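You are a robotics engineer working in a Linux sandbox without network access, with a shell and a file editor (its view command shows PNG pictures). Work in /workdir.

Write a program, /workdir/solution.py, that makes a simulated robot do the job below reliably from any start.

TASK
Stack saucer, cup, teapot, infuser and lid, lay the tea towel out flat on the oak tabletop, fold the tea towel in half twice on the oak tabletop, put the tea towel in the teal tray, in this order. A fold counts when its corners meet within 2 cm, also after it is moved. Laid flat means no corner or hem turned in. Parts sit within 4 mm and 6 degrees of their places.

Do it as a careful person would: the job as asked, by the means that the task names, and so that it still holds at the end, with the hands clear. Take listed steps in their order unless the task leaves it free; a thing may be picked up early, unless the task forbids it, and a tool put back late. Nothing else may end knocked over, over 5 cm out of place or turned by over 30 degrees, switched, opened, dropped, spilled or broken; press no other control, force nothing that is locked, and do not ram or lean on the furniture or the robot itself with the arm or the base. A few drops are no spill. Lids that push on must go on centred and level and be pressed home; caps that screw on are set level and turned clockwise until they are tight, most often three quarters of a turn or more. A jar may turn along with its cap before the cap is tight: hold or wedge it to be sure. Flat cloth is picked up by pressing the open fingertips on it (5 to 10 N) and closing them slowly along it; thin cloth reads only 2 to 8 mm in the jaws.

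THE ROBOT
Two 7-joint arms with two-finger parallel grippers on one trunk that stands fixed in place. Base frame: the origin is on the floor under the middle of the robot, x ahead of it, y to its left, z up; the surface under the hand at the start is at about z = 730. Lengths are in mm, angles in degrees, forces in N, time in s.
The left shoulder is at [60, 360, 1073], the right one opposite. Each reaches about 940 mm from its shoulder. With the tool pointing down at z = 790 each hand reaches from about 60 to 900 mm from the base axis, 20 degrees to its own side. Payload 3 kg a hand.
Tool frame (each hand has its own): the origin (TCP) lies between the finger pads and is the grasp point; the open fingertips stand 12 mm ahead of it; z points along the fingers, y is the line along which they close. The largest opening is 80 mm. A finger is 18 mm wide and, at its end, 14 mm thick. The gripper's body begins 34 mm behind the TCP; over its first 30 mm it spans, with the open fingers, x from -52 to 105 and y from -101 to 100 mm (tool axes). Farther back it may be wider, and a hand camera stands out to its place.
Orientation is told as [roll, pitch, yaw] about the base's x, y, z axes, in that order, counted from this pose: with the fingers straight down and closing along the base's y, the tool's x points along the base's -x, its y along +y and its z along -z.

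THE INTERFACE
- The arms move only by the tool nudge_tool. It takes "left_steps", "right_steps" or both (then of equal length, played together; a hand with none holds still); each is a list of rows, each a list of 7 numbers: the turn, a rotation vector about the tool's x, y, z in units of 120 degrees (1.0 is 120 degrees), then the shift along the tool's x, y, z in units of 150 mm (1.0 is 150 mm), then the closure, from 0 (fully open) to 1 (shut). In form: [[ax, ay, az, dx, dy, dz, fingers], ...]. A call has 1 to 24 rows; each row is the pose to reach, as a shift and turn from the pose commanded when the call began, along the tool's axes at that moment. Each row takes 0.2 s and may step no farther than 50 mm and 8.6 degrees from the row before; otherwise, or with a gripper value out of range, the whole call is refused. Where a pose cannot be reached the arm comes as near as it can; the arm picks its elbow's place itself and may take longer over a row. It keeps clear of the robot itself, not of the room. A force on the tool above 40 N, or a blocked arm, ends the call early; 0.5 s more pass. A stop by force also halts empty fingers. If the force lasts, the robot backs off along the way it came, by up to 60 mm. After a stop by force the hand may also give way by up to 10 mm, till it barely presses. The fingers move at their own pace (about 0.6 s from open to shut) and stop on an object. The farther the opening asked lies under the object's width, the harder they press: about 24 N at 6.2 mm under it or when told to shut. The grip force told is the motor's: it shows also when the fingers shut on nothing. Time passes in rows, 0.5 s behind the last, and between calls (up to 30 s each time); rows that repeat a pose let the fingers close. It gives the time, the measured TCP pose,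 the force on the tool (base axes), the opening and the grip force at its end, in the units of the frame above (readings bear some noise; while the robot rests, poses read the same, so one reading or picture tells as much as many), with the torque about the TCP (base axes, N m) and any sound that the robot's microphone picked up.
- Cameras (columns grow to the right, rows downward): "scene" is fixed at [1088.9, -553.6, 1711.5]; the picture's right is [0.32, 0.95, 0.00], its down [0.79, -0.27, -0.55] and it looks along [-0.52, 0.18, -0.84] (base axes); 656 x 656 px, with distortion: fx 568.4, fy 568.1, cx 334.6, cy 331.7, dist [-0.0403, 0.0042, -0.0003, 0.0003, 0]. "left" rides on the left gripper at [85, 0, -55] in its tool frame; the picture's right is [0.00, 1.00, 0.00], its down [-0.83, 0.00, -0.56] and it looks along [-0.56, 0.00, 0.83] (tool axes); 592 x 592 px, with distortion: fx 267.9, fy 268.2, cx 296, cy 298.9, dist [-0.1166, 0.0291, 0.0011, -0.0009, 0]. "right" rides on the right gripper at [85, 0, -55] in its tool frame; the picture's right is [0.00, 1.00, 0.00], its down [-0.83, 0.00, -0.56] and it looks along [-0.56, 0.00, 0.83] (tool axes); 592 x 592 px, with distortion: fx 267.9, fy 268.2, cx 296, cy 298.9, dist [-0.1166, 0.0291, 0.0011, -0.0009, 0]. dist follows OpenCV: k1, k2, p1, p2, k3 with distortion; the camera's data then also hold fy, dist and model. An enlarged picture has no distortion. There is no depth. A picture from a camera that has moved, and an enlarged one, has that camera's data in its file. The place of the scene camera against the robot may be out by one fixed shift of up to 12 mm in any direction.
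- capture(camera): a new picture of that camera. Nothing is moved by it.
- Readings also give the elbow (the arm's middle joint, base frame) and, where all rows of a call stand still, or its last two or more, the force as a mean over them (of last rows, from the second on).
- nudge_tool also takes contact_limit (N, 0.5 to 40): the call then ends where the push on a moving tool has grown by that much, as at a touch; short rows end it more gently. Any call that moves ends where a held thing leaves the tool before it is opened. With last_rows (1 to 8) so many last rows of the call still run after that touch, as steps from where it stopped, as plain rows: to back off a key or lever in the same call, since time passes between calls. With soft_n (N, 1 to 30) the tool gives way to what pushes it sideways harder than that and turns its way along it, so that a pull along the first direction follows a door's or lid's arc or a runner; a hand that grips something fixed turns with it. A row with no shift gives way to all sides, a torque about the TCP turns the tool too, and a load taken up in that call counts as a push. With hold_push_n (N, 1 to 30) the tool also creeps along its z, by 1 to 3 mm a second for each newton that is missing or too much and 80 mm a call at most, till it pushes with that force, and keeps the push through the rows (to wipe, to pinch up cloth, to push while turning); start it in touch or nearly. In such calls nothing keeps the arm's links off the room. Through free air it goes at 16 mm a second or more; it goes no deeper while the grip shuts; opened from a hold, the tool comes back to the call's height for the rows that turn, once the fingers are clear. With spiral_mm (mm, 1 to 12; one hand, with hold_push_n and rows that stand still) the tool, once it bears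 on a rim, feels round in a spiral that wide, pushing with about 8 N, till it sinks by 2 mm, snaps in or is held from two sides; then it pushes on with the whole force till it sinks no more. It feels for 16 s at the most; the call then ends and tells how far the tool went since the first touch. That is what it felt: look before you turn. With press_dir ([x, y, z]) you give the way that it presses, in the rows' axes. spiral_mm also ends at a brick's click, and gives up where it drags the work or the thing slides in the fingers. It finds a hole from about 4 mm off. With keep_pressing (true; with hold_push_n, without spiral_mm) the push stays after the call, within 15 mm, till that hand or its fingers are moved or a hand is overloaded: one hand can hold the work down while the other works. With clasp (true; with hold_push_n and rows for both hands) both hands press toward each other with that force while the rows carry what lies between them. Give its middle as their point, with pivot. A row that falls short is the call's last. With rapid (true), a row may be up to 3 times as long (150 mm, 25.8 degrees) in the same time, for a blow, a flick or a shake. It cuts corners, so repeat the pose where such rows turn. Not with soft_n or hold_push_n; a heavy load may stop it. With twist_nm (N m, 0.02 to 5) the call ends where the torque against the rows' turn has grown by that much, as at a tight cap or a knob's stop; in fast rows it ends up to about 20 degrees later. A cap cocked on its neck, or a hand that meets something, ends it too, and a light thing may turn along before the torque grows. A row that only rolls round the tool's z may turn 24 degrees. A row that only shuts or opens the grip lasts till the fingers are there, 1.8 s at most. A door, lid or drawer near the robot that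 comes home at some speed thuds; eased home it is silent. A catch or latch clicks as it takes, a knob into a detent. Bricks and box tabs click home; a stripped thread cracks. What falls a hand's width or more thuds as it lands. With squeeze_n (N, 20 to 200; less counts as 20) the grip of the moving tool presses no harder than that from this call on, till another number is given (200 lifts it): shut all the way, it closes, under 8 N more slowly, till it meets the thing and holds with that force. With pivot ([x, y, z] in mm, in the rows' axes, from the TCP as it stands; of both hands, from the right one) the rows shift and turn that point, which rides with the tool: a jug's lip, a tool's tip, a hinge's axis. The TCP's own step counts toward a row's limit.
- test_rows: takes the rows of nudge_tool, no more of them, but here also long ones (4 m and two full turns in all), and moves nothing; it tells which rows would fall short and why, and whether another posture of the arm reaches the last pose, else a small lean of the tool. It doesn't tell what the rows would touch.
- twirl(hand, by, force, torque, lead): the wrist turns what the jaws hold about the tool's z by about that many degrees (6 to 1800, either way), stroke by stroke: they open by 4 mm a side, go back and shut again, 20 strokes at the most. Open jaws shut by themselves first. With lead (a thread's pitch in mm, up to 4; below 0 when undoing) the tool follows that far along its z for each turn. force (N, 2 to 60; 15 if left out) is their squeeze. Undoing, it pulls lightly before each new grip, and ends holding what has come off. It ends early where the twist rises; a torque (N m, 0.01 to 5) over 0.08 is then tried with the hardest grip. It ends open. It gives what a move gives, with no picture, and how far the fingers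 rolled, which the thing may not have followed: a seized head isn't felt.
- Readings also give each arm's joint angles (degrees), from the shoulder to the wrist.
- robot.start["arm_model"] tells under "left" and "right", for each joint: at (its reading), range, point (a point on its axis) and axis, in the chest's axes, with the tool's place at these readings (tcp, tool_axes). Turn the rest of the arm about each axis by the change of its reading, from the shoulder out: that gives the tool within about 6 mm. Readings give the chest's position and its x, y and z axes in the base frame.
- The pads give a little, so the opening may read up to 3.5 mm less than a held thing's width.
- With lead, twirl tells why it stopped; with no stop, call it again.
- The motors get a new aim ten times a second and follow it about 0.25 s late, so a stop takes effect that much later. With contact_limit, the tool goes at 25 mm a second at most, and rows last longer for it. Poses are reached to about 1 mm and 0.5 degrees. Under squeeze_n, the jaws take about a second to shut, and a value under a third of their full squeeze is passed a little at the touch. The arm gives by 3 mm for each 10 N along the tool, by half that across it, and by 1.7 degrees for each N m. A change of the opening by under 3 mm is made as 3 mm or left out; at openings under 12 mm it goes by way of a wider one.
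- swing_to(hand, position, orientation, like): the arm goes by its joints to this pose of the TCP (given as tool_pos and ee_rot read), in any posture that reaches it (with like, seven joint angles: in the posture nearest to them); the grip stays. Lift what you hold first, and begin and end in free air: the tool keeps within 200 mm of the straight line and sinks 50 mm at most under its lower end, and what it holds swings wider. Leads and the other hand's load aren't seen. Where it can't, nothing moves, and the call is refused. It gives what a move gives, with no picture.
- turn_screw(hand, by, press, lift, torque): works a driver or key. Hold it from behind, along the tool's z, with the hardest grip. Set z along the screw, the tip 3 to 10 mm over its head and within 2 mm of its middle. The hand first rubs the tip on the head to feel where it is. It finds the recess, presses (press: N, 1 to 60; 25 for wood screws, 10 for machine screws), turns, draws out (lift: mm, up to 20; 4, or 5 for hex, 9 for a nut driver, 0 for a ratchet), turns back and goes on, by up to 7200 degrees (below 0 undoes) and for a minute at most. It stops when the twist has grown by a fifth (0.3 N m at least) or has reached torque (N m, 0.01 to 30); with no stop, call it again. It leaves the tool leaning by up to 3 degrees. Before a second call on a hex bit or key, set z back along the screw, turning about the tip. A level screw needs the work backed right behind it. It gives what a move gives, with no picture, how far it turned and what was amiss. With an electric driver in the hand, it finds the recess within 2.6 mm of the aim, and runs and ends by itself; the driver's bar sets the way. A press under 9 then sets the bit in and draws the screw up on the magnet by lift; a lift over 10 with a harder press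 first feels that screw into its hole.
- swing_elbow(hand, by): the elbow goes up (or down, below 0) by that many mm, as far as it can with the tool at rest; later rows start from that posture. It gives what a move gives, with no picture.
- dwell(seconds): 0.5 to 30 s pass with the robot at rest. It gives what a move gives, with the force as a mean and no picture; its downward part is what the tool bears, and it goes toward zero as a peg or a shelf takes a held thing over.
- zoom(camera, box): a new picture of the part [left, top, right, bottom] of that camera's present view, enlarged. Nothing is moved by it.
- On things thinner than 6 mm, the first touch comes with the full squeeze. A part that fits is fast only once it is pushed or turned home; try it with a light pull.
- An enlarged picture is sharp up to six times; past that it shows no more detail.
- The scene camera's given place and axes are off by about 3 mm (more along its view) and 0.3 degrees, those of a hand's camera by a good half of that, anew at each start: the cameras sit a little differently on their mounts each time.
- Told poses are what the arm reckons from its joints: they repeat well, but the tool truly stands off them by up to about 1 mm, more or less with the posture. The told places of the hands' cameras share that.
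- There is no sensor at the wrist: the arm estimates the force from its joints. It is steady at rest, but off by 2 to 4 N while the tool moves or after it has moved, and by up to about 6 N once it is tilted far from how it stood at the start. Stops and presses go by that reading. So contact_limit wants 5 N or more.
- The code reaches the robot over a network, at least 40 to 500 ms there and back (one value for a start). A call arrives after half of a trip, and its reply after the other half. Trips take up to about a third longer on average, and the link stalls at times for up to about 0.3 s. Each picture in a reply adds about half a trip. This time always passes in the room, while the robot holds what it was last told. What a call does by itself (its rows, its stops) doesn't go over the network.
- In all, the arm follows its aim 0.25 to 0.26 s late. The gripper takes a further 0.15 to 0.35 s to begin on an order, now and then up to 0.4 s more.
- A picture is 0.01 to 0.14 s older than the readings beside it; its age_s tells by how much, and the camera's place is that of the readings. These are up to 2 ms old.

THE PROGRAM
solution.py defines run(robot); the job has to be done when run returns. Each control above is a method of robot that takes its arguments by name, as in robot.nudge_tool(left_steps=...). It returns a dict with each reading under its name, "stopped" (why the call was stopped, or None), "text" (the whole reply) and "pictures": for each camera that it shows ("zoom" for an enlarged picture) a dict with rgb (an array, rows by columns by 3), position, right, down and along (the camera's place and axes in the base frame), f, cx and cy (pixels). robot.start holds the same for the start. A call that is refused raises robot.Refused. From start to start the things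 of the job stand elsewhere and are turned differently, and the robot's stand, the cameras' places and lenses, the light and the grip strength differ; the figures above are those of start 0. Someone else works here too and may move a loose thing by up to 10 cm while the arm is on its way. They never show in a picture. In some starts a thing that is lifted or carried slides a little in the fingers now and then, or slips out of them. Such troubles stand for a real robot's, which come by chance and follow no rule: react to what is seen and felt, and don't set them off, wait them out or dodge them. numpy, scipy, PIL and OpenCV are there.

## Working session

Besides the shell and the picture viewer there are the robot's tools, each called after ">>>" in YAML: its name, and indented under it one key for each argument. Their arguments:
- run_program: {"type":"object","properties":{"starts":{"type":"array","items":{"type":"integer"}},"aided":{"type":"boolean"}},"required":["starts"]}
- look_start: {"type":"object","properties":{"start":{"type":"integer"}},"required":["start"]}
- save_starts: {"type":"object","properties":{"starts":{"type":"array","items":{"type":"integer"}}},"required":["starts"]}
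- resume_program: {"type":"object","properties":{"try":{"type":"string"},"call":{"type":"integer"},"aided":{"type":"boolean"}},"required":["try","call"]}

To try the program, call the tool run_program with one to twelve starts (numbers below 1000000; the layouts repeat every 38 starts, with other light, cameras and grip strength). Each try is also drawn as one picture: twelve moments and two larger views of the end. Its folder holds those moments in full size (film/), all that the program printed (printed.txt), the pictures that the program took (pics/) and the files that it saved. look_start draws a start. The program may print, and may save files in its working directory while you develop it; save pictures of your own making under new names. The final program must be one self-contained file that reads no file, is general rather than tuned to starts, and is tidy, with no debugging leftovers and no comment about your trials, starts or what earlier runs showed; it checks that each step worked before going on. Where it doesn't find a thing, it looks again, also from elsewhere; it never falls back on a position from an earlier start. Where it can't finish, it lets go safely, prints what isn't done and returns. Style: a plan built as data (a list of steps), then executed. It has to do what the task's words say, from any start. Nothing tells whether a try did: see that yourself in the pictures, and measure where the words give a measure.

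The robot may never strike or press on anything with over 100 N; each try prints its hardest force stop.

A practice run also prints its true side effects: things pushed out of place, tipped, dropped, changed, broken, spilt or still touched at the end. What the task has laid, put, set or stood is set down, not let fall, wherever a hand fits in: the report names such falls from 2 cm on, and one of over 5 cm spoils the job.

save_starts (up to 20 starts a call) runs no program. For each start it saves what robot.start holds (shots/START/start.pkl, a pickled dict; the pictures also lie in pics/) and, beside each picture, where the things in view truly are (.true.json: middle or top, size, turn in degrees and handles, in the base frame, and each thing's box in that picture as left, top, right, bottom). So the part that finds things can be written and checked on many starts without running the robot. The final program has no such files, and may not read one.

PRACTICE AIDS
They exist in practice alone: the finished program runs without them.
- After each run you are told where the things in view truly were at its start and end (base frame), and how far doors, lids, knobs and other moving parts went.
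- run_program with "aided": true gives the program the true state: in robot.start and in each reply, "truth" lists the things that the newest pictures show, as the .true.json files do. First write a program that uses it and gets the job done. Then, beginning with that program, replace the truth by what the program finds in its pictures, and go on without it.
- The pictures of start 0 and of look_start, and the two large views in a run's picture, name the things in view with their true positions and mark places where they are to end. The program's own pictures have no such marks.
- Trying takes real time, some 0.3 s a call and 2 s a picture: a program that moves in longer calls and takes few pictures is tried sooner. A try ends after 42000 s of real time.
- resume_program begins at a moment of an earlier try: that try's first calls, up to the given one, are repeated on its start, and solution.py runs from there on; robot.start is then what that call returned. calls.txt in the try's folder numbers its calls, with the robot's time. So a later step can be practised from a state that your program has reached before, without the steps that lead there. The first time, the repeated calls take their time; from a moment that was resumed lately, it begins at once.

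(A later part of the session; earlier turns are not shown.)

```bash
cd /workdir; cat dev/core.py dev/job.py
```

```text
import re
import time
from contextlib import suppress
from dataclasses import dataclass, replace
from functools import partial
from itertools import combinations, product

import cv2
import numpy as np
from scipy import ndimage, optimize
from scipy.spatial.transform import Rotation

HANDS = ("left", "right")
TABLE_Z = 730.0
UP = np.array([0.0, 0.0, 1.0])
TOOL_DOWN = np.diag([-1.0, 1.0, -1.0])
SHOULDER = {"left": np.array([60.0, 360.0, 1073.0]), "right": np.array([60.0, -360.0, 1073.0])}
CAMERA_AT = np.array([85.0, 0.0, -55.0])
CAMERA_AXES = np.array([[0.0, 1.0, 0.0], [-0.8281, 0.0, -0.5606], [-0.5606, 0.0, 0.8281]])
TIP = 12.0
OPEN = 80.0
HAND_BODY = np.array([(x, y, z) for x in (-35, 35) for y in (-101, -50, 0, 50, 101) for z in (-34, -100)]
                     + [(x, y, z) for x in (-52, 70, 105) for y in (-22, 22) for z in (-34, -85)]
                     + [(55 * np.cos(a), 55 * np.sin(a), z) for a in np.arange(8) * np.pi / 4 for z in (-140, -210)])
BALLS = np.array([50.0, 50.0, 42.0, 55.0, 62.0, 65.0, 60.0, 60.0, 65.0, 70.0, 105.0])
WRIST, ELBOW = 5, 8
LEANS = np.array(sorted(np.arange(-36.0, 66.0, 4.0), key=abs))
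EASY_POSTURE = [-30.0, -42.0, -20.0, 148.0, -14.0, 70.0, 12.0]
IMPOSSIBLE = 1e4


# ---------------------------------------------------------------- geometry

def norm(v):
    return np.linalg.norm(v, axis=-1)


def unit(v):
    v = np.asarray(v, float)
    return v / np.maximum(norm(v), 1e-9)[..., None]


def wrap(angle, period=360.0):
    return (angle + period / 2) % period - period / 2


def heading(v):
    return np.degrees(np.arctan2(v[..., 1], v[..., 0]))


def bearing(angle):
    angle = np.radians(angle)
    return np.stack([np.cos(angle), np.sin(angle), 0.0 * angle], -1)


def lacking(value, wanted, scale=10.0):
    """A cost that grows as a value falls short of what is wanted."""
    return (np.maximum(wanted - value, 0.0) / scale) ** 2


def ramp(x, low, high):
    return np.clip((x - low) / (high - low), 0.0, 1.0)


def at_height(p, z):
    return np.asarray(p, float) * [1.0, 1.0, 0.0] + UP * z


def turn(axis, angle):
    x, y, z = unit(axis)
    cross = np.array([[0.0, -z, y], [z, 0.0, -x], [-y, x, 0.0]])
    return np.eye(3) + np.sin(np.radians(angle)) * cross + (1 - np.cos(np.radians(angle))) * cross @ cross


def tipped(axis):
    """The shortest turn that takes the vertical to this axis."""
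    return turn((-axis[1], axis[0], 0.0), np.degrees(np.arccos(np.clip(axis[2], -1, 1))))


def angle_between(a, b):
    return float(np.degrees(Rotation.from_matrix(a.T @ b).magnitude()))


def tool_axes(yaw, lean=0.0, toward=None):
    """Fingers down at this yaw, then leant so that they point toward the given heading."""
    toward = yaw if toward is None else toward
    return turn(bearing(toward - 90), lean) @ turn(UP, yaw) @ TOOL_DOWN


def yaw_of(axes):
    """The yaw that tool_axes was given for these axes."""
    return heading(tipped(-axes[:, 2]).T @ axes[:, 1]) - 90.0


def other(hand):
    return "left" if hand == "right" else "right"


def azimuth(hand, p):
    return heading(p - SHOULDER[hand])


def wrist_roll(hand, p, yaw):
    """How far the last joint stands from the middle of its range at this yaw (it ends at 164)."""
    return wrap(yaw - azimuth(hand, p) - (45.0 if hand == "right" else -45.0))


def wrist_centre(hand, p, pointing):
    """Where the arm's wrist is when the fingers point this way at p."""
    forearm = unit(bearing(azimuth(hand, p - 207.0 * pointing)) - 0.3 * UP)
    return p - 207.0 * pointing - 88.0 * unit(forearm - pointing * np.sum(forearm * pointing, -1, keepdims=True))


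def spare_reach(hand, p, pointing=-UP):
    """How far the arm is from being fully stretched or fully bent."""
    distance = norm(wrist_centre(hand, p, pointing) - SHOULDER[hand])
    return np.minimum(distance - 228.0, 712.0 - distance)


def strain(hand, p, axes):
    """A cost that grows as a pose nears the limits of the arm and is huge beyond them."""
    spare = (spare_reach(hand, p, axes[:, 2]) / 40.0, (160.0 - abs(wrist_roll(hand, p, yaw_of(axes)))) / 30.0)
    return sum(30.0 * lacking(x, 1.0, 1.0) + (x < 0) * IMPOSSIBLE for x in spare)


def pointing_for_reach(hand, p, aside=0.0):
    """The way the tool points at p with the least lean along the arm, and whether it reaches at all."""
    p, leans = p[..., None, :], np.radians(LEANS)[:, None]
    pointings = unit(bearing(azimuth(hand, p)) * np.sin(leans) - UP * np.cos(leans) + (aside * np.ones(3))[..., None, :])
    spare = np.minimum(spare_reach(hand, p, pointings), 10.0)
    return np.take_along_axis(pointings, np.argmax(spare, -1)[..., None, None], -2)[..., 0, :], spare.max(-1) > 5.0


def leant_for_reach(hand, p, yaw, aside=0.0):
    return tipped(-pointing_for_reach(hand, p, aside)[0]) @ tool_axes(yaw)


def tool_sides(pointing, yaw):
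    """The ways from a tool's axis to its camera and along which it closes."""
    across = unit(np.cross(bearing(yaw), pointing))
    return np.cross(across, pointing), across


def arm_balls(hand, p, pointing, yaw):
    """The middles of balls, with the radii BALLS, that cover the arm from the gripper to the shoulder.

    The wrist's housing stands out to the arm's left.
    """
    shoulder, wrist = SHOULDER[hand], wrist_centre(hand, p, pointing)
    outward, distance = unit(wrist - shoulder), np.clip(norm(wrist - shoulder), 100.0, 718.0)[..., None]
    along = (326.0 ** 2 - 393.0 ** 2 + distance ** 2) / (2 * distance)
    elbow = shoulder + outward * along + unit(UP - outward * outward[..., 2:]) * np.sqrt(326.0 ** 2 - along ** 2)
    body, (camera, across) = p - 66.0 * pointing, tool_sides(pointing, yaw)
    forearm = np.linspace(wrist + 25.0 * unit(np.cross(UP, outward)), elbow, 4)
    return np.stack(np.broadcast_arrays(body - 62.0 * across, body + 62.0 * across, body + 70.0 * camera, p - 130.0 * pointing,
                                        p - 207.0 * pointing, *forearm, (elbow + shoulder) / 2, shoulder), -2)


def wrist_bend(hand, balls):
    """How far the tool is bent down from the forearm's axis. Bent up, the wrist may flip over on its way back."""
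    outward = bearing(azimuth(hand, balls[..., 3, :]))
    forearm, tool = (np.degrees(np.arctan2(np.sum(v * outward, -1), -v[..., 2]))
                     for v in (balls[..., WRIST, :] - balls[..., ELBOW, :], balls[..., 3, :] - balls[..., 4, :]))
    return forearm - tool - 12.0


def chatter_cost(hand, p, pointing=-UP):
    """With its wrist close to the shoulder, an arm is folded up and chatters as it presses."""
    distance = norm((p - 207.0 * pointing - SHOULDER[hand])[..., :2])
    return 60.0 * ramp(485.0 - distance, 0.0, 40.0) + lacking(distance, 450.0, 6.0) + (distance < 375.0) * IMPOSSIBLE


def posed_balls(hand, p, axes):
    return arm_balls(hand, p, axes[:, 2], yaw_of(axes))


def arm_gap(first, second):
    """How far the balls of two arms stay apart; a single point stands for a shoulder."""
    radii = BALLS[:, None] + BALLS[-second.shape[-2]:]
    return (norm(first[..., :, None, :] - second[..., None, :, :]) - radii).min((-1, -2))


def crowding(first, second):
    """A cost that grows as the two arms near each other."""
    gap = arm_gap(first, second)
    return lacking(gap, 100.0, 12.0) + lacking(gap, 40.0, 3.0) + (gap < 5.0) * IMPOSSIBLE


def column_cost(balls):
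    """A cost that grows as a hand nears the columns that the arms stand on."""
    hand = balls[..., :5, :]
    room = np.min([norm((hand - top)[..., :2]) - BALLS[:5] for top in SHOULDER.values()], 0)
    return lacking(np.maximum(room, hand[..., 2] - 1050.0).min(-1), 125.0, 3.0)


def hand_points(p, axes, gap):
    """Points on the outside of the fingers, the gripper, its camera and the wrist."""
    fingers = [(x, side * (gap / 2 + y), z) for x in (-9, 9) for side in (-1, 1)
               for y, z in ((0, TIP), (14, TIP), (22, -15))]
    return p + np.vstack([fingers, HAND_BODY]) @ axes.T


# ---------------------------------------------------------------- cameras

class View:
    """A picture with its camera model. A hand's camera is given the opening of its fingers.

    tones holds redness, yellowness and brightness, all logarithmic so that shade changes only the last.
    """

    def __init__(self, picture, gap=None):
        self.rgb = np.asarray(picture["rgb"])
        self.origin = np.asarray(picture["position"], float)
        self.axes = np.array([picture["right"], picture["down"], picture["along"]], float)
        self.focal = np.array([picture["f"], picture.get("fy") or picture["f"]], float)
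        self.centre = np.array([picture["cx"], picture["cy"]], float)
        dist = picture.get("dist")
        self.dist = np.zeros(5) if dist is None else np.asarray(dist, float)
        self.gap = gap
        r, g, b = np.moveaxis(np.log(cv2.GaussianBlur(self.rgb.astype(np.float32), (0, 0), 0.7) + 4.0), -1, 0)
        self.tones = np.stack([r - g, g - b, (r + g + b) / 3], -1)

    def distort(self, xy):
        k1, k2, p1, p2, k3 = self.dist
        x, y = xy[..., 0], xy[..., 1]
        r2 = np.minimum(x * x + y * y, 6.0)
        k = 1 + r2 * (k1 + r2 * (k2 + r2 * k3))
        return np.stack([x * k + 2 * p1 * x * y + p2 * (r2 + 2 * x * x),
                         y * k + p1 * (r2 + 2 * y * y) + 2 * p2 * x * y], -1)

    def slopes(self, points):
        local = (np.asarray(points, float) - self.origin) @ self.axes.T
        return local[..., :2] / np.maximum(local[..., 2:], 1e-3)

    def project(self, points):
        return self.distort(self.slopes(points)) * self.focal + self.centre

    def sample(self, image, points):
        """The image's values at these points, and which of them lie in the picture clear of the hand."""
        xy = self.slopes(points)
        pixels = self.distort(xy) * self.focal + self.centre
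        seen = np.all((pixels >= 1) & (pixels <= np.array(self.rgb.shape[1::-1]) - 2), -1)
        if self.gap is not None:
            across, down = np.abs(xy[..., 0]), xy[..., 1]
            beside = across * (100.0 - 45.0 * np.clip(down - 0.3, 0, 1)) - self.gap / 2
            seen &= (down < 0.2) | ((down < 0.72) & ((beside < -3.0) | (beside > 22.0 + 45.0 * (down - 0.2))))
        flat = np.clip(pixels, -9, 9999).reshape(-1, 2).astype(np.float32)
        padded = np.resize(flat, (len(flat) // 1024 + 1, 1024, 2))
        values = cv2.remap(image, padded, None, cv2.INTER_LINEAR, borderMode=cv2.BORDER_REPLICATE)
        return values.reshape(-1, *image.shape[2:])[:len(flat)].reshape(seen.shape + image.shape[2:]), seen


# ---------------------------------------------------------------- motion

class Rig:
    """The robot, driven by absolute poses in the base frame."""

    def __init__(self, robot):
        self.robot = robot
        self.reading = robot.start
        self.aim = {hand: self.pose(hand) for hand in HANDS}
        self.gap = {hand: self.width(hand) if self.width(hand) > 10 else 0.0 for hand in HANDS}
        self.cast = {}

    def call(self, control, **arguments):
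        reply = getattr(self.robot, control)(**arguments)
        if "left_tool_pos" in reply:
            self.reading = reply
        return reply

    def pose(self, hand):
        rotation = Rotation.from_euler("xyz", self.reading[hand + "_ee_rot"], degrees=True)
        return np.array(self.reading[hand + "_tool_pos"], float), rotation.as_matrix() @ TOOL_DOWN

    def width(self, hand):
        return float(self.reading[hand + "_width"])

    def force(self, hand):
        return np.array(self.reading.get(hand + "_mean force", self.reading[hand + "_wrist_force"]), float)

    def view(self, camera, picture):
        view = View(picture, self.width(camera) if camera in HANDS else None)
        view.tones -= self.cast.get(camera, 0.0)
        return view

    def capture(self, camera):
        return self.view(camera, self.call("capture", camera=camera)["pictures"][camera])

    def zoom(self, hand, point, radius):
        """An enlarged picture of the hand's camera that shows so many mm round a point."""
        p, axes = self.pose(hand)
        lens = View(self.robot.start["pictures"][hand])
        local = CAMERA_AXES @ (axes.T @ (point - p) - CAMERA_AT)
        half = float(np.clip(lens.focal[0] * radius * norm(local) / local[2] ** 2, 50, 290))
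        middle = np.clip(lens.distort(local[:2] / local[2]) * lens.focal + lens.centre, half, lens.rgb.shape[0] - half)
        box = [int(x) for x in (*(middle - half), *(middle + half))]
        return self.view(hand, self.call("zoom", camera=hand, box=box)["pictures"]["zoom"])

    def samples(self, legs, step, swing):
        """Cuts legs ({hand: (position, axes, gap)}, None = as before) into rows that the arms may take."""
        hands = [hand for hand in HANDS if any(hand in leg for leg in legs)]
        now = {hand: (*self.aim[hand], self.gap[hand]) for hand in hands}
        rows = []
        for leg in legs:
            goal = {}
            for hand in hands:
                wanted = tuple(leg.get(hand, ())) + (None,) * 3
                goal[hand] = tuple(old if new is None else new for old, new in zip(now[hand], wanted))
            count = leg.get("rows", 1)
            for hand in hands:
                count = max(count, norm(goal[hand][0] - now[hand][0]) / step,
                            angle_between(now[hand][1], goal[hand][1]) / swing)
            count = int(np.ceil(count - 0.01))
            for share in np.arange(1, count + 1) / max(count, 1):
                row = {}
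                for hand in hands:
                    (p, axes, gap), (q, goal_axes, goal_gap) = now[hand], goal[hand]
                    spin = Rotation.from_matrix(axes.T @ goal_axes).as_rotvec()
                    row[hand] = (p + (q - p) * share, axes @ Rotation.from_rotvec(spin * share).as_matrix(),
                                 gap + (goal_gap - gap) * share)
                rows.append(row)
            now = goal
        return rows

    def steps(self, hand, rows):
        """A hand's rows as the robot takes them, with turns that go on past half a round."""
        (origin, base), spin, steps = self.aim[hand], np.zeros(3), []
        for p, axes, gap in (row[hand] for row in rows):
            short = Rotation.from_matrix(base.T @ axes).as_rotvec(degrees=True)
            spin = min(short, short - 360.0 * unit(short), key=lambda option: norm(option - spin))
            closure = np.clip(round(1 - gap / OPEN, 6), 0, 1)
            steps.append([float(v) for v in (*spin / 120.0, *base.T @ (p - origin) / 150.0, closure)])
        return steps

    def near(self, row, slack):
        """Whether the hands stand within so many mm of a row's poses, and a third as many degrees."""
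        return all(norm(self.pose(hand)[0] - p) < slack and angle_between(self.pose(hand)[1], axes) < slack / 3.0
                   for hand, (p, axes, _) in row.items())

    def play(self, legs, step=48.0, swing=8.4, persist=0, slack=15.0, **options):
        """Runs the legs and tells whether the hands got to their end.

        A call ends early where soft cloth shifts in the fingers as if it were lost, or where a row falls a little
< truncated lines 344-360 >
...eturn True

    def shortfall(self, legs):
        """How badly the arms would miss these legs: the mm by which one row falls short, thrice unless it is the last."""
        gaps = [arm_gap(*(posed_balls(hand, *row.get(hand, self.aim[hand])[:2]) for hand in HANDS))
                for row in [{}] + self.samples(legs, 60.0, 30.0)]
        if min(gaps) < min(-5.0, gaps[0] - 3.0):
            return np.inf
        rows = self.samples(legs, 1500.0, 200.0)[:24]
        reply = self.call("test_rows", **{hand + "_steps": self.steps(hand, rows) for hand in rows[0]})
        misses = [re.match(r"row (\d+) .*?short by ([\d.]+)", str(reply[key])) for key in reply if "would fall short" in key]
        return sum((float(miss[2]) + 1.0) * (1 if int(miss[1]) == len(rows) else 3) if miss else np.inf for miss in misses)

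    def can(self, legs):
        return self.shortfall(legs) == 0

    def swing(self, hand, p, axes, posture):
        """Goes by the joints to a pose in free air, in the posture nearest to the given one, if there is a way."""
        orientation = Rotation.from_matrix(axes @ TOOL_DOWN).as_euler("xyz", degrees=True)
        try:
            self.call("swing_to", hand=hand, position=p.tolist(), orientation=orientation.tolist(), like=posture)
        except self.robot.Refused:
            return
        self.aim[hand] = self.pose(hand)

    def twisted(self, hand):
        """Whether the upper arm has turned about itself, or would as it passes the vertical, and so wound up the shoulder."""
        _, forward, roll = self.reading[hand + "_joint angles"][:3]
        return abs(roll) > 60.0 or (forward < 0.0 and abs(roll - EASY_POSTURE[2]) > 20.0)

    def unflip(self, hand):
        """Turns a wrist back that has flipped over, rising as it does so."""
        joints, (p, axes) = list(self.reading[hand + "_joint angles"]), self.aim[hand]
        if abs(joints[4]) > 110.0 and joints[5] < 0.0:
            joints[4:6], p = (0.0, 60.0), at_height(p, max(p[2], TABLE_Z + 330.0))
            self.swing(hand, p, leant_for_reach(hand, p, yaw_of(axes)), joints)

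    def raise_elbows(self, *hands):
        """Brings elbows that have drifted sideways back up, where the plans expect them."""
        for hand in hands:
            if norm(self.reading[hand + "_elbow"] - posed_balls(hand, *self.aim[hand])[ELBOW]) > 45.0:
                self.call("swing_elbow", hand=hand, by=120.0)

    def settle(self, *hands):
        """Lets the hands come to rest and counts further steps from where they truly are."""
        self.play([{hand: () for hand in hands}])
        for hand in hands:
            self.aim[hand] = self.pose(hand)

    def route(self, hand, start, goal, gap=None, parts=4):
        """Poses from start to goal that keep off the shoulder and turn the wrist the way its joint allows."""
        ends = [(norm(p[:2] - SHOULDER[hand][:2]), azimuth(hand, p), p[2], wrist_roll(hand, p, yaw_of(axes)),
                 *axes[:, 2]) for p, axes in (start, goal)]
        poses = []
        for radius, angle, z, roll, *pointing in np.linspace(*np.array(ends), parts + 1)[1:-1]:
            p = at_height(SHOULDER[hand] + bearing(angle) * radius, z)
            yaw = roll - wrist_roll(hand, p, 0.0)
            axes = tipped(-unit(pointing)) @ tool_axes(yaw)
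            poses.append((p, axes if spare_reach(hand, p, axes[:, 2]) > 4.0 else leant_for_reach(hand, p, yaw), gap))
        return poses + [(*goal, gap)]

    def move(self, hand, *poses, **options):
        return self.play([{hand: pose} for pose in poses], **options)


# ---------------------------------------------------------------- the workplace

RANKS = np.array([0, 1, 2, 3, 5, 7, 10, 15, 22, 32, 50, 80, 120, 200])


class Failed(Exception):
    """A step did not come out as it should."""


class Stuck(Failed):
    """The arms find no way to go on from where they are."""


class Lost(Failed):
    """A thing is nowhere on the table, so trying again is of no use."""


class Job:
    """The robot together with what it has found out about the table."""

    def __init__(self, robot):
        self.rig = Rig(robot)
        self.table = self.tray = self.tea_tray = None
        self.placings, self.homes, self.under = {}, {}, {}
        self.towel = self.outline = self.crease = None
        self.cornered, self.rounds, self.respread, self.winding = set(), 0, 0, 0.0
        self.failures = []

    def holds(self, hand):
        return self.rig.gap[hand] < 13.0 and self.rig.width(hand) > 0.6

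    def free_hands(self):
        return [hand for hand in HANDS if not self.holds(hand)]

    def posts(self, skip=()):
        """What stands on the table, as upright cylinders: x, y, radius, top."""
        posts = [(0.0, 0.0, 0.0, 0.0)]
        for part, placing in self.placings.items():
            if part not in skip:
                posts.append((*placing.foot[:2], part.radius, placing.foot[2] + part.height))
                posts += [(*(placing.foot + bearing(placing.handle) * r)[:2], 8.0, placing.foot[2] + h + 6.0)
                          for r, h in part.limbs]
        for frame, half, height in ((self.tray, TRAY_HALF, TRAY_RIM), (self.tea_tray, TEA_TRAY_HALF, TEA_TRAY_RIM)):
            if frame:
                rim = frame.grid(*half, half[0] / 8)
                posts += [(*p[:2], 6.0, TABLE_Z + height) for p in (*rim[0], *rim[-1], *rim[:, 0], *rim[:, -1])]
        return np.array(posts)

    def clearance(self, p, axes, gap, posts):
        """How far the hand stays from the posts, from the table and from whatever lies beyond its far edge."""
        points = hand_points(p, axes, gap)
        beside = norm(points[:, None, :2] - posts[:, :2]) - posts[:, 2]
        room = min(np.maximum(beside, points[:, None, 2] - posts[:, 3]).min(),
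                   points[-len(HAND_BODY):, 2].min() - TABLE_Z)
        return min(room, TABLE_HALF[0] - self.table.local(points)[:, 0].max()) if self.table else room

    def pose_cost(self, hand, p, axes, gap, posts):
        """The arm's strain in a pose plus a cost for coming near anything, the other arm included if it is busy."""
        cost = strain(hand, p, axes)
        if cost < IMPOSSIBLE:
            room = self.clearance(p, axes, gap, posts)
            cost += 10.0 * lacking(room, 25.0) + (room < 4.0) * IMPOSSIBLE
            arm = posed_balls(other(hand), *self.rig.aim[other(hand)])
            balls = posed_balls(hand, p, axes)
            cost += crowding(balls, arm if self.holds(other(hand)) else arm[-1:]) + column_cost(balls)
        return cost

    def turn_cost(self, hand, p, axes):
        """A small cost for the turn of the wrist that the way to a pose takes."""
        here, now = self.rig.aim[hand]
        return abs(wrist_roll(hand, p, yaw_of(axes)) - wrist_roll(hand, here, yaw_of(now))) / 30.0

    def way(self, hand, p, axes, gap):
        """The poses of the lowest way to a pose that passes over everything."""
        here, now = self.rig.aim[hand]
        posts = self.posts()
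        for floor in np.arange(TABLE_Z + 60.0, TABLE_Z + 330.0, 40.0):
            start, goal = ((at_height(q, max(q[2], floor)), r) for q, r in ((here, now), (p, axes)))
            poses = self.rig.route(hand, start, goal, gap, 8)
            if all(self.clearance(q, r, OPEN, posts) > 25.0 for q, r, _ in poses):
                break
        return [start, *self.rig.route(hand, start, goal, gap), (p, axes)]

    def legs_to(self, goals):
        """The legs that take empty hands to poses, given as {hand: (position, axes, gap)}."""
        ways = {hand: self.way(hand, *goal) for hand, goal in goals.items()}
        return [dict(zip(ways, poses), rows=0) for poses in zip(*ways.values())] + [{hand: () for hand in goals}]

    def go(self, goals):
        if not self.rig.play(self.legs_to(goals), persist=2):
            raise Stuck("the way of the " + " and the ".join(goals) + " hand was barred")

    def go_to_best(self, options):
        """Takes a hand to the cheapest option (cost, hand, position, axes) that a dry run finds a way to."""
        options = sorted((option for option in options if option[0] < IMPOSSIBLE), key=lambda option: option[0])
        for rank in RANKS[RANKS < len(options)]:
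            _, hand, p, axes = options[rank]
            self.park(other(hand))
            if self.rig.can(self.legs_to({hand: (p, axes, OPEN)})):
                self.go({hand: (p, axes, OPEN)})
                return hand
        raise Failed("no hand gets to where it could look from")

    def park(self, *hands):
        """Takes those of these hands that are free out of the way, and brings an elbow back that has drifted."""
        goals = {}
        for hand in self.free_hands():
            self.rig.unflip(hand)
        for hand in hands:
            angle = 50.0 if hand == "left" else -50.0
            p = at_height(SHOULDER[hand] + bearing(angle) * 350.0, 1090.0)
            if not self.holds(hand) and norm(self.rig.aim[hand][0] - p) > 20.0:
                goals[hand] = (p, tool_axes(angle), OPEN)
        for _ in range(3):
            if not goals or self.rig.can(self.legs_to(goals)):
                break
            self.rig.raise_elbows(*HANDS)
            for hand in self.free_hands():
                self.back_away(hand)
        if goals:
            self.rig.play(self.legs_to(goals), persist=3)
        for hand, (p, axes, _) in goals.items():
            if norm(self.rig.aim[hand][0] - p) > 200.0:
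                raise Stuck("the way of the %s hand was barred" % hand)
            if norm(self.rig.aim[hand][0] - p) > 5.0 or self.rig.twisted(hand):
                self.rig.swing(hand, p, axes, EASY_POSTURE)

    def back_away(self, hand):
        """Moves a hand a little, the way that takes its arm farthest from the other one."""
        rig, posts, options = self.rig, self.posts(), []
        (p, axes), arm = rig.aim[hand], posed_balls(other(hand), *self.rig.aim[other(hand)])
        room = min(self.clearance(p, axes, rig.gap[hand], posts) - 1.0, 20.0)
        for angle, far, up in product(np.arange(0.0, 360.0, 30.0), (70.0, 130.0), (0.0, 60.0, 140.0)):
            q = p + bearing(angle) * far + UP * up
            pose = (q, axes if far < 100.0 else leant_for_reach(hand, q, yaw_of(axes)))
            rows = [row[hand] for row in rig.samples([{hand: pose}], 30.0, 15.0)]
            if all(self.clearance(*row, posts) > room for row in rows):
                options.append((strain(hand, *pose) - np.mean([arm_gap(posed_balls(hand, *row[:2]), arm) for row in rows]), pose))
        options.sort(key=lambda option: option[0])
        for rank in RANKS[RANKS < len(options)]:
            if rig.can([{hand: options[rank][1]}]):
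                rig.move(hand, options[rank][1])
                return

    def look(self, target, distance):
        """A picture of a point from above, by the hand that gets there best."""
        posts, options = self.posts(), []
        for hand, yaw, lean in product(self.free_hands(), np.arange(0.0, 360.0, 20.0), (-17.0, -8.0, 0.0, 10.0, 20.0, 30.0)):
            axes = tool_axes(yaw, lean)
            p = target - axes @ (unit((-0.3, 0.0, 1.0)) * distance + CAMERA_AT)
            cost = self.pose_cost(hand, p, axes, OPEN, posts) + self.turn_cost(hand, p, axes) + (lean + 17.0) / 2
            options.append((cost + norm(p - self.rig.aim[hand][0]) / 60.0, hand, p, axes))
        return self.capture(self.go_to_best(options))

    def hover(self, target, distance, hands=HANDS, last=None):
        """Takes a hand over a point, so that its wrist can turn half round there, to about the yaw last."""
        posts, options = self.posts(), []
        for hand, yaw, lean in product(hands, np.arange(0.0, 360.0, 15.0), (0.0, -12.0, 12.0, -24.0, 24.0)):
            pair = [tool_axes(yaw + half_turn, lean, azimuth(hand, target)) for half_turn in (180.0, 0.0)]
            p = target - pair[0][:, 2] * distance
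            cost = sum(self.pose_cost(hand, p, axes, OPEN, posts) for axes in pair) + abs(lean)
            cost += self.turn_cost(hand, p, pair[0]) + (0.0 if last is None else abs(wrap(yaw - last)) / 10.0)
            options.append((cost + norm(p - self.rig.aim[hand][0]) / 60.0, hand, p, pair[0]))
        return self.go_to_best(options)

    def turn_half_round(self, hand):
        """Two looks half a turn apart cancel how the camera sits on its mount."""
        p, axes = self.rig.aim[hand]
        roll = np.copysign(90.0, wrist_roll(hand, p, yaw_of(axes)))
        self.rig.move(hand, (p, axes @ turn(UP, roll)), (p, axes @ turn(UP, 2 * roll)), (), swing=20.0)

    def capture(self, camera):
        """A picture in white light; a camera's first one of the tabletop tells its colour cast."""
        view = self.rig.capture(camera)
        if self.table and camera not in self.rig.cast:
            cast = colour_cast(view, self.table)
            if cast is not None:
                self.rig.cast[camera] = cast
                view.tones -= cast
        return view


def see_tray(job):
    """Finds the teal tray again, since it may have been moved."""
    views = []
    for place in (job.tray.centre, job.table.at(-60.0, -220.0), job.table.at(60.0, -240.0)):
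        views.append(job.look(place, 400.0))
        tray = find_tray(views, job.table, tealness, TRAY_HALF, TRAY_RIM)
        if tray:
            note('tray seen', tray, job.tray)
            job.tray = tray
            return
    raise Failed("the teal tray was not found")


def survey(job):
    """Finds the table, the trays and the tea things."""
    rig = job.rig
    views = [rig.view(camera, picture) for camera, picture in rig.robot.start["pictures"].items()]
    job.table = job.table or find_table(views)
    if job.table is None:
        job.park(*HANDS)
        views += [rig.capture("scene")] + [job.look(np.array([520.0, y, TABLE_Z]), 420.0) for y in (-250.0, 250.0)]
        job.table = find_table(views)
    if job.table is None:
        raise Failed("the table was not found")
    views = [job.look(job.table.at(-60.0, v), 400.0) for v in (-220.0, 240.0)]
    job.table = find_table(views + [rig.view("scene", rig.robot.start["pictures"]["scene"])]) or job.table
    for u, v in ((40.0, 280.0), (-60.0, 0.0), (-150.0, 300.0), (60.0, -240.0)):
        views.append(job.look(job.table.at(u, v), 370.0))
        job.tray = find_tray(views, job.table, tealness, TRAY_HALF, TRAY_RIM)
        job.tea_tray = find_tray(views, job.table, brownness, TEA_TRAY_HALF, TEA_TRAY_RIM)
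        job.placings = search_parts(views, PARTS, job.table)
        if job.tray and job.tea_tray and len(job.placings) == len(PARTS):
            break
    else:
        raise Failed("a tray or one of the tea things was not found")
    for part in (CUP, TEAPOT):
        job.placings[part].handle = handle_heading(views, part, job.placings[part])
    job.capture("scene")
    job.towel = job.table.at(-60.0, 0.0)
```

```bash
cd /workdir; cp solution.py /tmp/sol116.py; printf 'def run(robot):\n    pass\n' > solution.py; sed -n 340,362p dev/core.py
```

```text
    def play(self, legs, step=48.0, swing=8.4, persist=0, slack=15.0, **options):
        """Runs the legs and tells whether the hands got to their end.

        A call ends early where soft cloth shifts in the fingers as if it were lost, or where a row falls a little
        short; persist goes on so many times.
        """
        rows = self.samples(legs, step, swing)
        while rows:
            part, rows = rows[:21], rows[21:]
            reply = self.call("nudge_tool", **{hand + "_steps": self.steps(hand, part) for hand in part[0]}, **options)
            lost = re.search(r"row (\d+).*left the tool", reply["stopped"] or "")
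            short = re.search(r"as far as the arm can: row (\d+)", reply["text"])
            exact = self.near(part[-1], 15.0) and not (reply["stopped"] or short or "hold_push_n" in options)
            for hand, (p, axes, gap) in part[-1].items():
                self.aim[hand], self.gap[hand] = (p, axes) if exact else self.pose(hand), gap
            if reply["stopped"] or not self.near(part[-1], slack):
                done = min(int((lost or short or (0, 1))[1]), len(part))
                if not (persist and (lost or short and not reply["stopped"] and self.near(part[done - 1], 30.0))):
                    return False
                rows, persist = self.samples(part[done - bool(lost):] + rows, step, swing), persist - 1
        return True

    def shortfall(self, legs):
```

>>> resume_program:
  try: "113_start571"
  call: 1

```text
start 571: the program ran to its end; ended at 1 s after 0 calls; force stops 0; side effects: none; picture: runs/117_start571/film.png
truly, at the start (base frame, mm): blue-rimmed saucer middle [531.0, 170.0, 741.0], turned -88.0 degrees; wide teacup middle [666.0, 174.0, 759.0], turned 92.0 degrees; little teapot middle [751.0, 252.0, 770.0], turned -88.0 degrees; tea infuser middle [597.0, 295.0, 758.0], turned -88.0 degrees; teapot lid middle [510.0, 292.0, 748.0], turned -88.0 degrees; tea towel middle [680.0, -69.0, 749.0], its own corners [[616.0, -49.0, 731.0], [600.0, -128.0, 740.0], [612.0, -91.0, 790.0], [764.0, 44.0, 731.0]], 27% lying open; oak tabletop top [711.0, -50.0, 730.0], turned -90.0 degrees; basket top [642.0, -354.0, 734.0], turned -92.0 degrees; wooden tea tray middle [634.0, 221.0, 737.0], turned -88.0 degrees; teal tray middle [642.0, -354.0, 747.0], turned -92.0 degrees
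truly, at the end (base frame, mm): blue-rimmed saucer middle [531.0, 170.0, 741.0], turned -88.0 degrees; wide teacup middle [666.0, 174.0, 759.0], turned 92.0 degrees; little teapot middle [751.0, 252.0, 770.0], turned -88.0 degrees; tea infuser middle [597.0, 295.0, 758.0], turned -88.0 degrees; teapot lid middle [510.0, 292.0, 748.0], turned -88.0 degrees; tea towel middle [680.0, -69.0, 749.0], its own corners [[616.0, -49.0, 731.0], [600.0, -128.0, 740.0], [612.0, -91.0, 790.0], [764.0, 44.0, 731.0]], 27% lying open; oak tabletop top [711.0, -50.0, 730.0], turned -90.0 degrees; basket top [642.0, -354.0, 734.0], turned -92.0 degrees; wooden tea tray middle [634.0, 221.0, 737.0], turned -88.0 degrees; teal tray middle [642.0, -354.0, 747.0], turned -92.0 degrees
```

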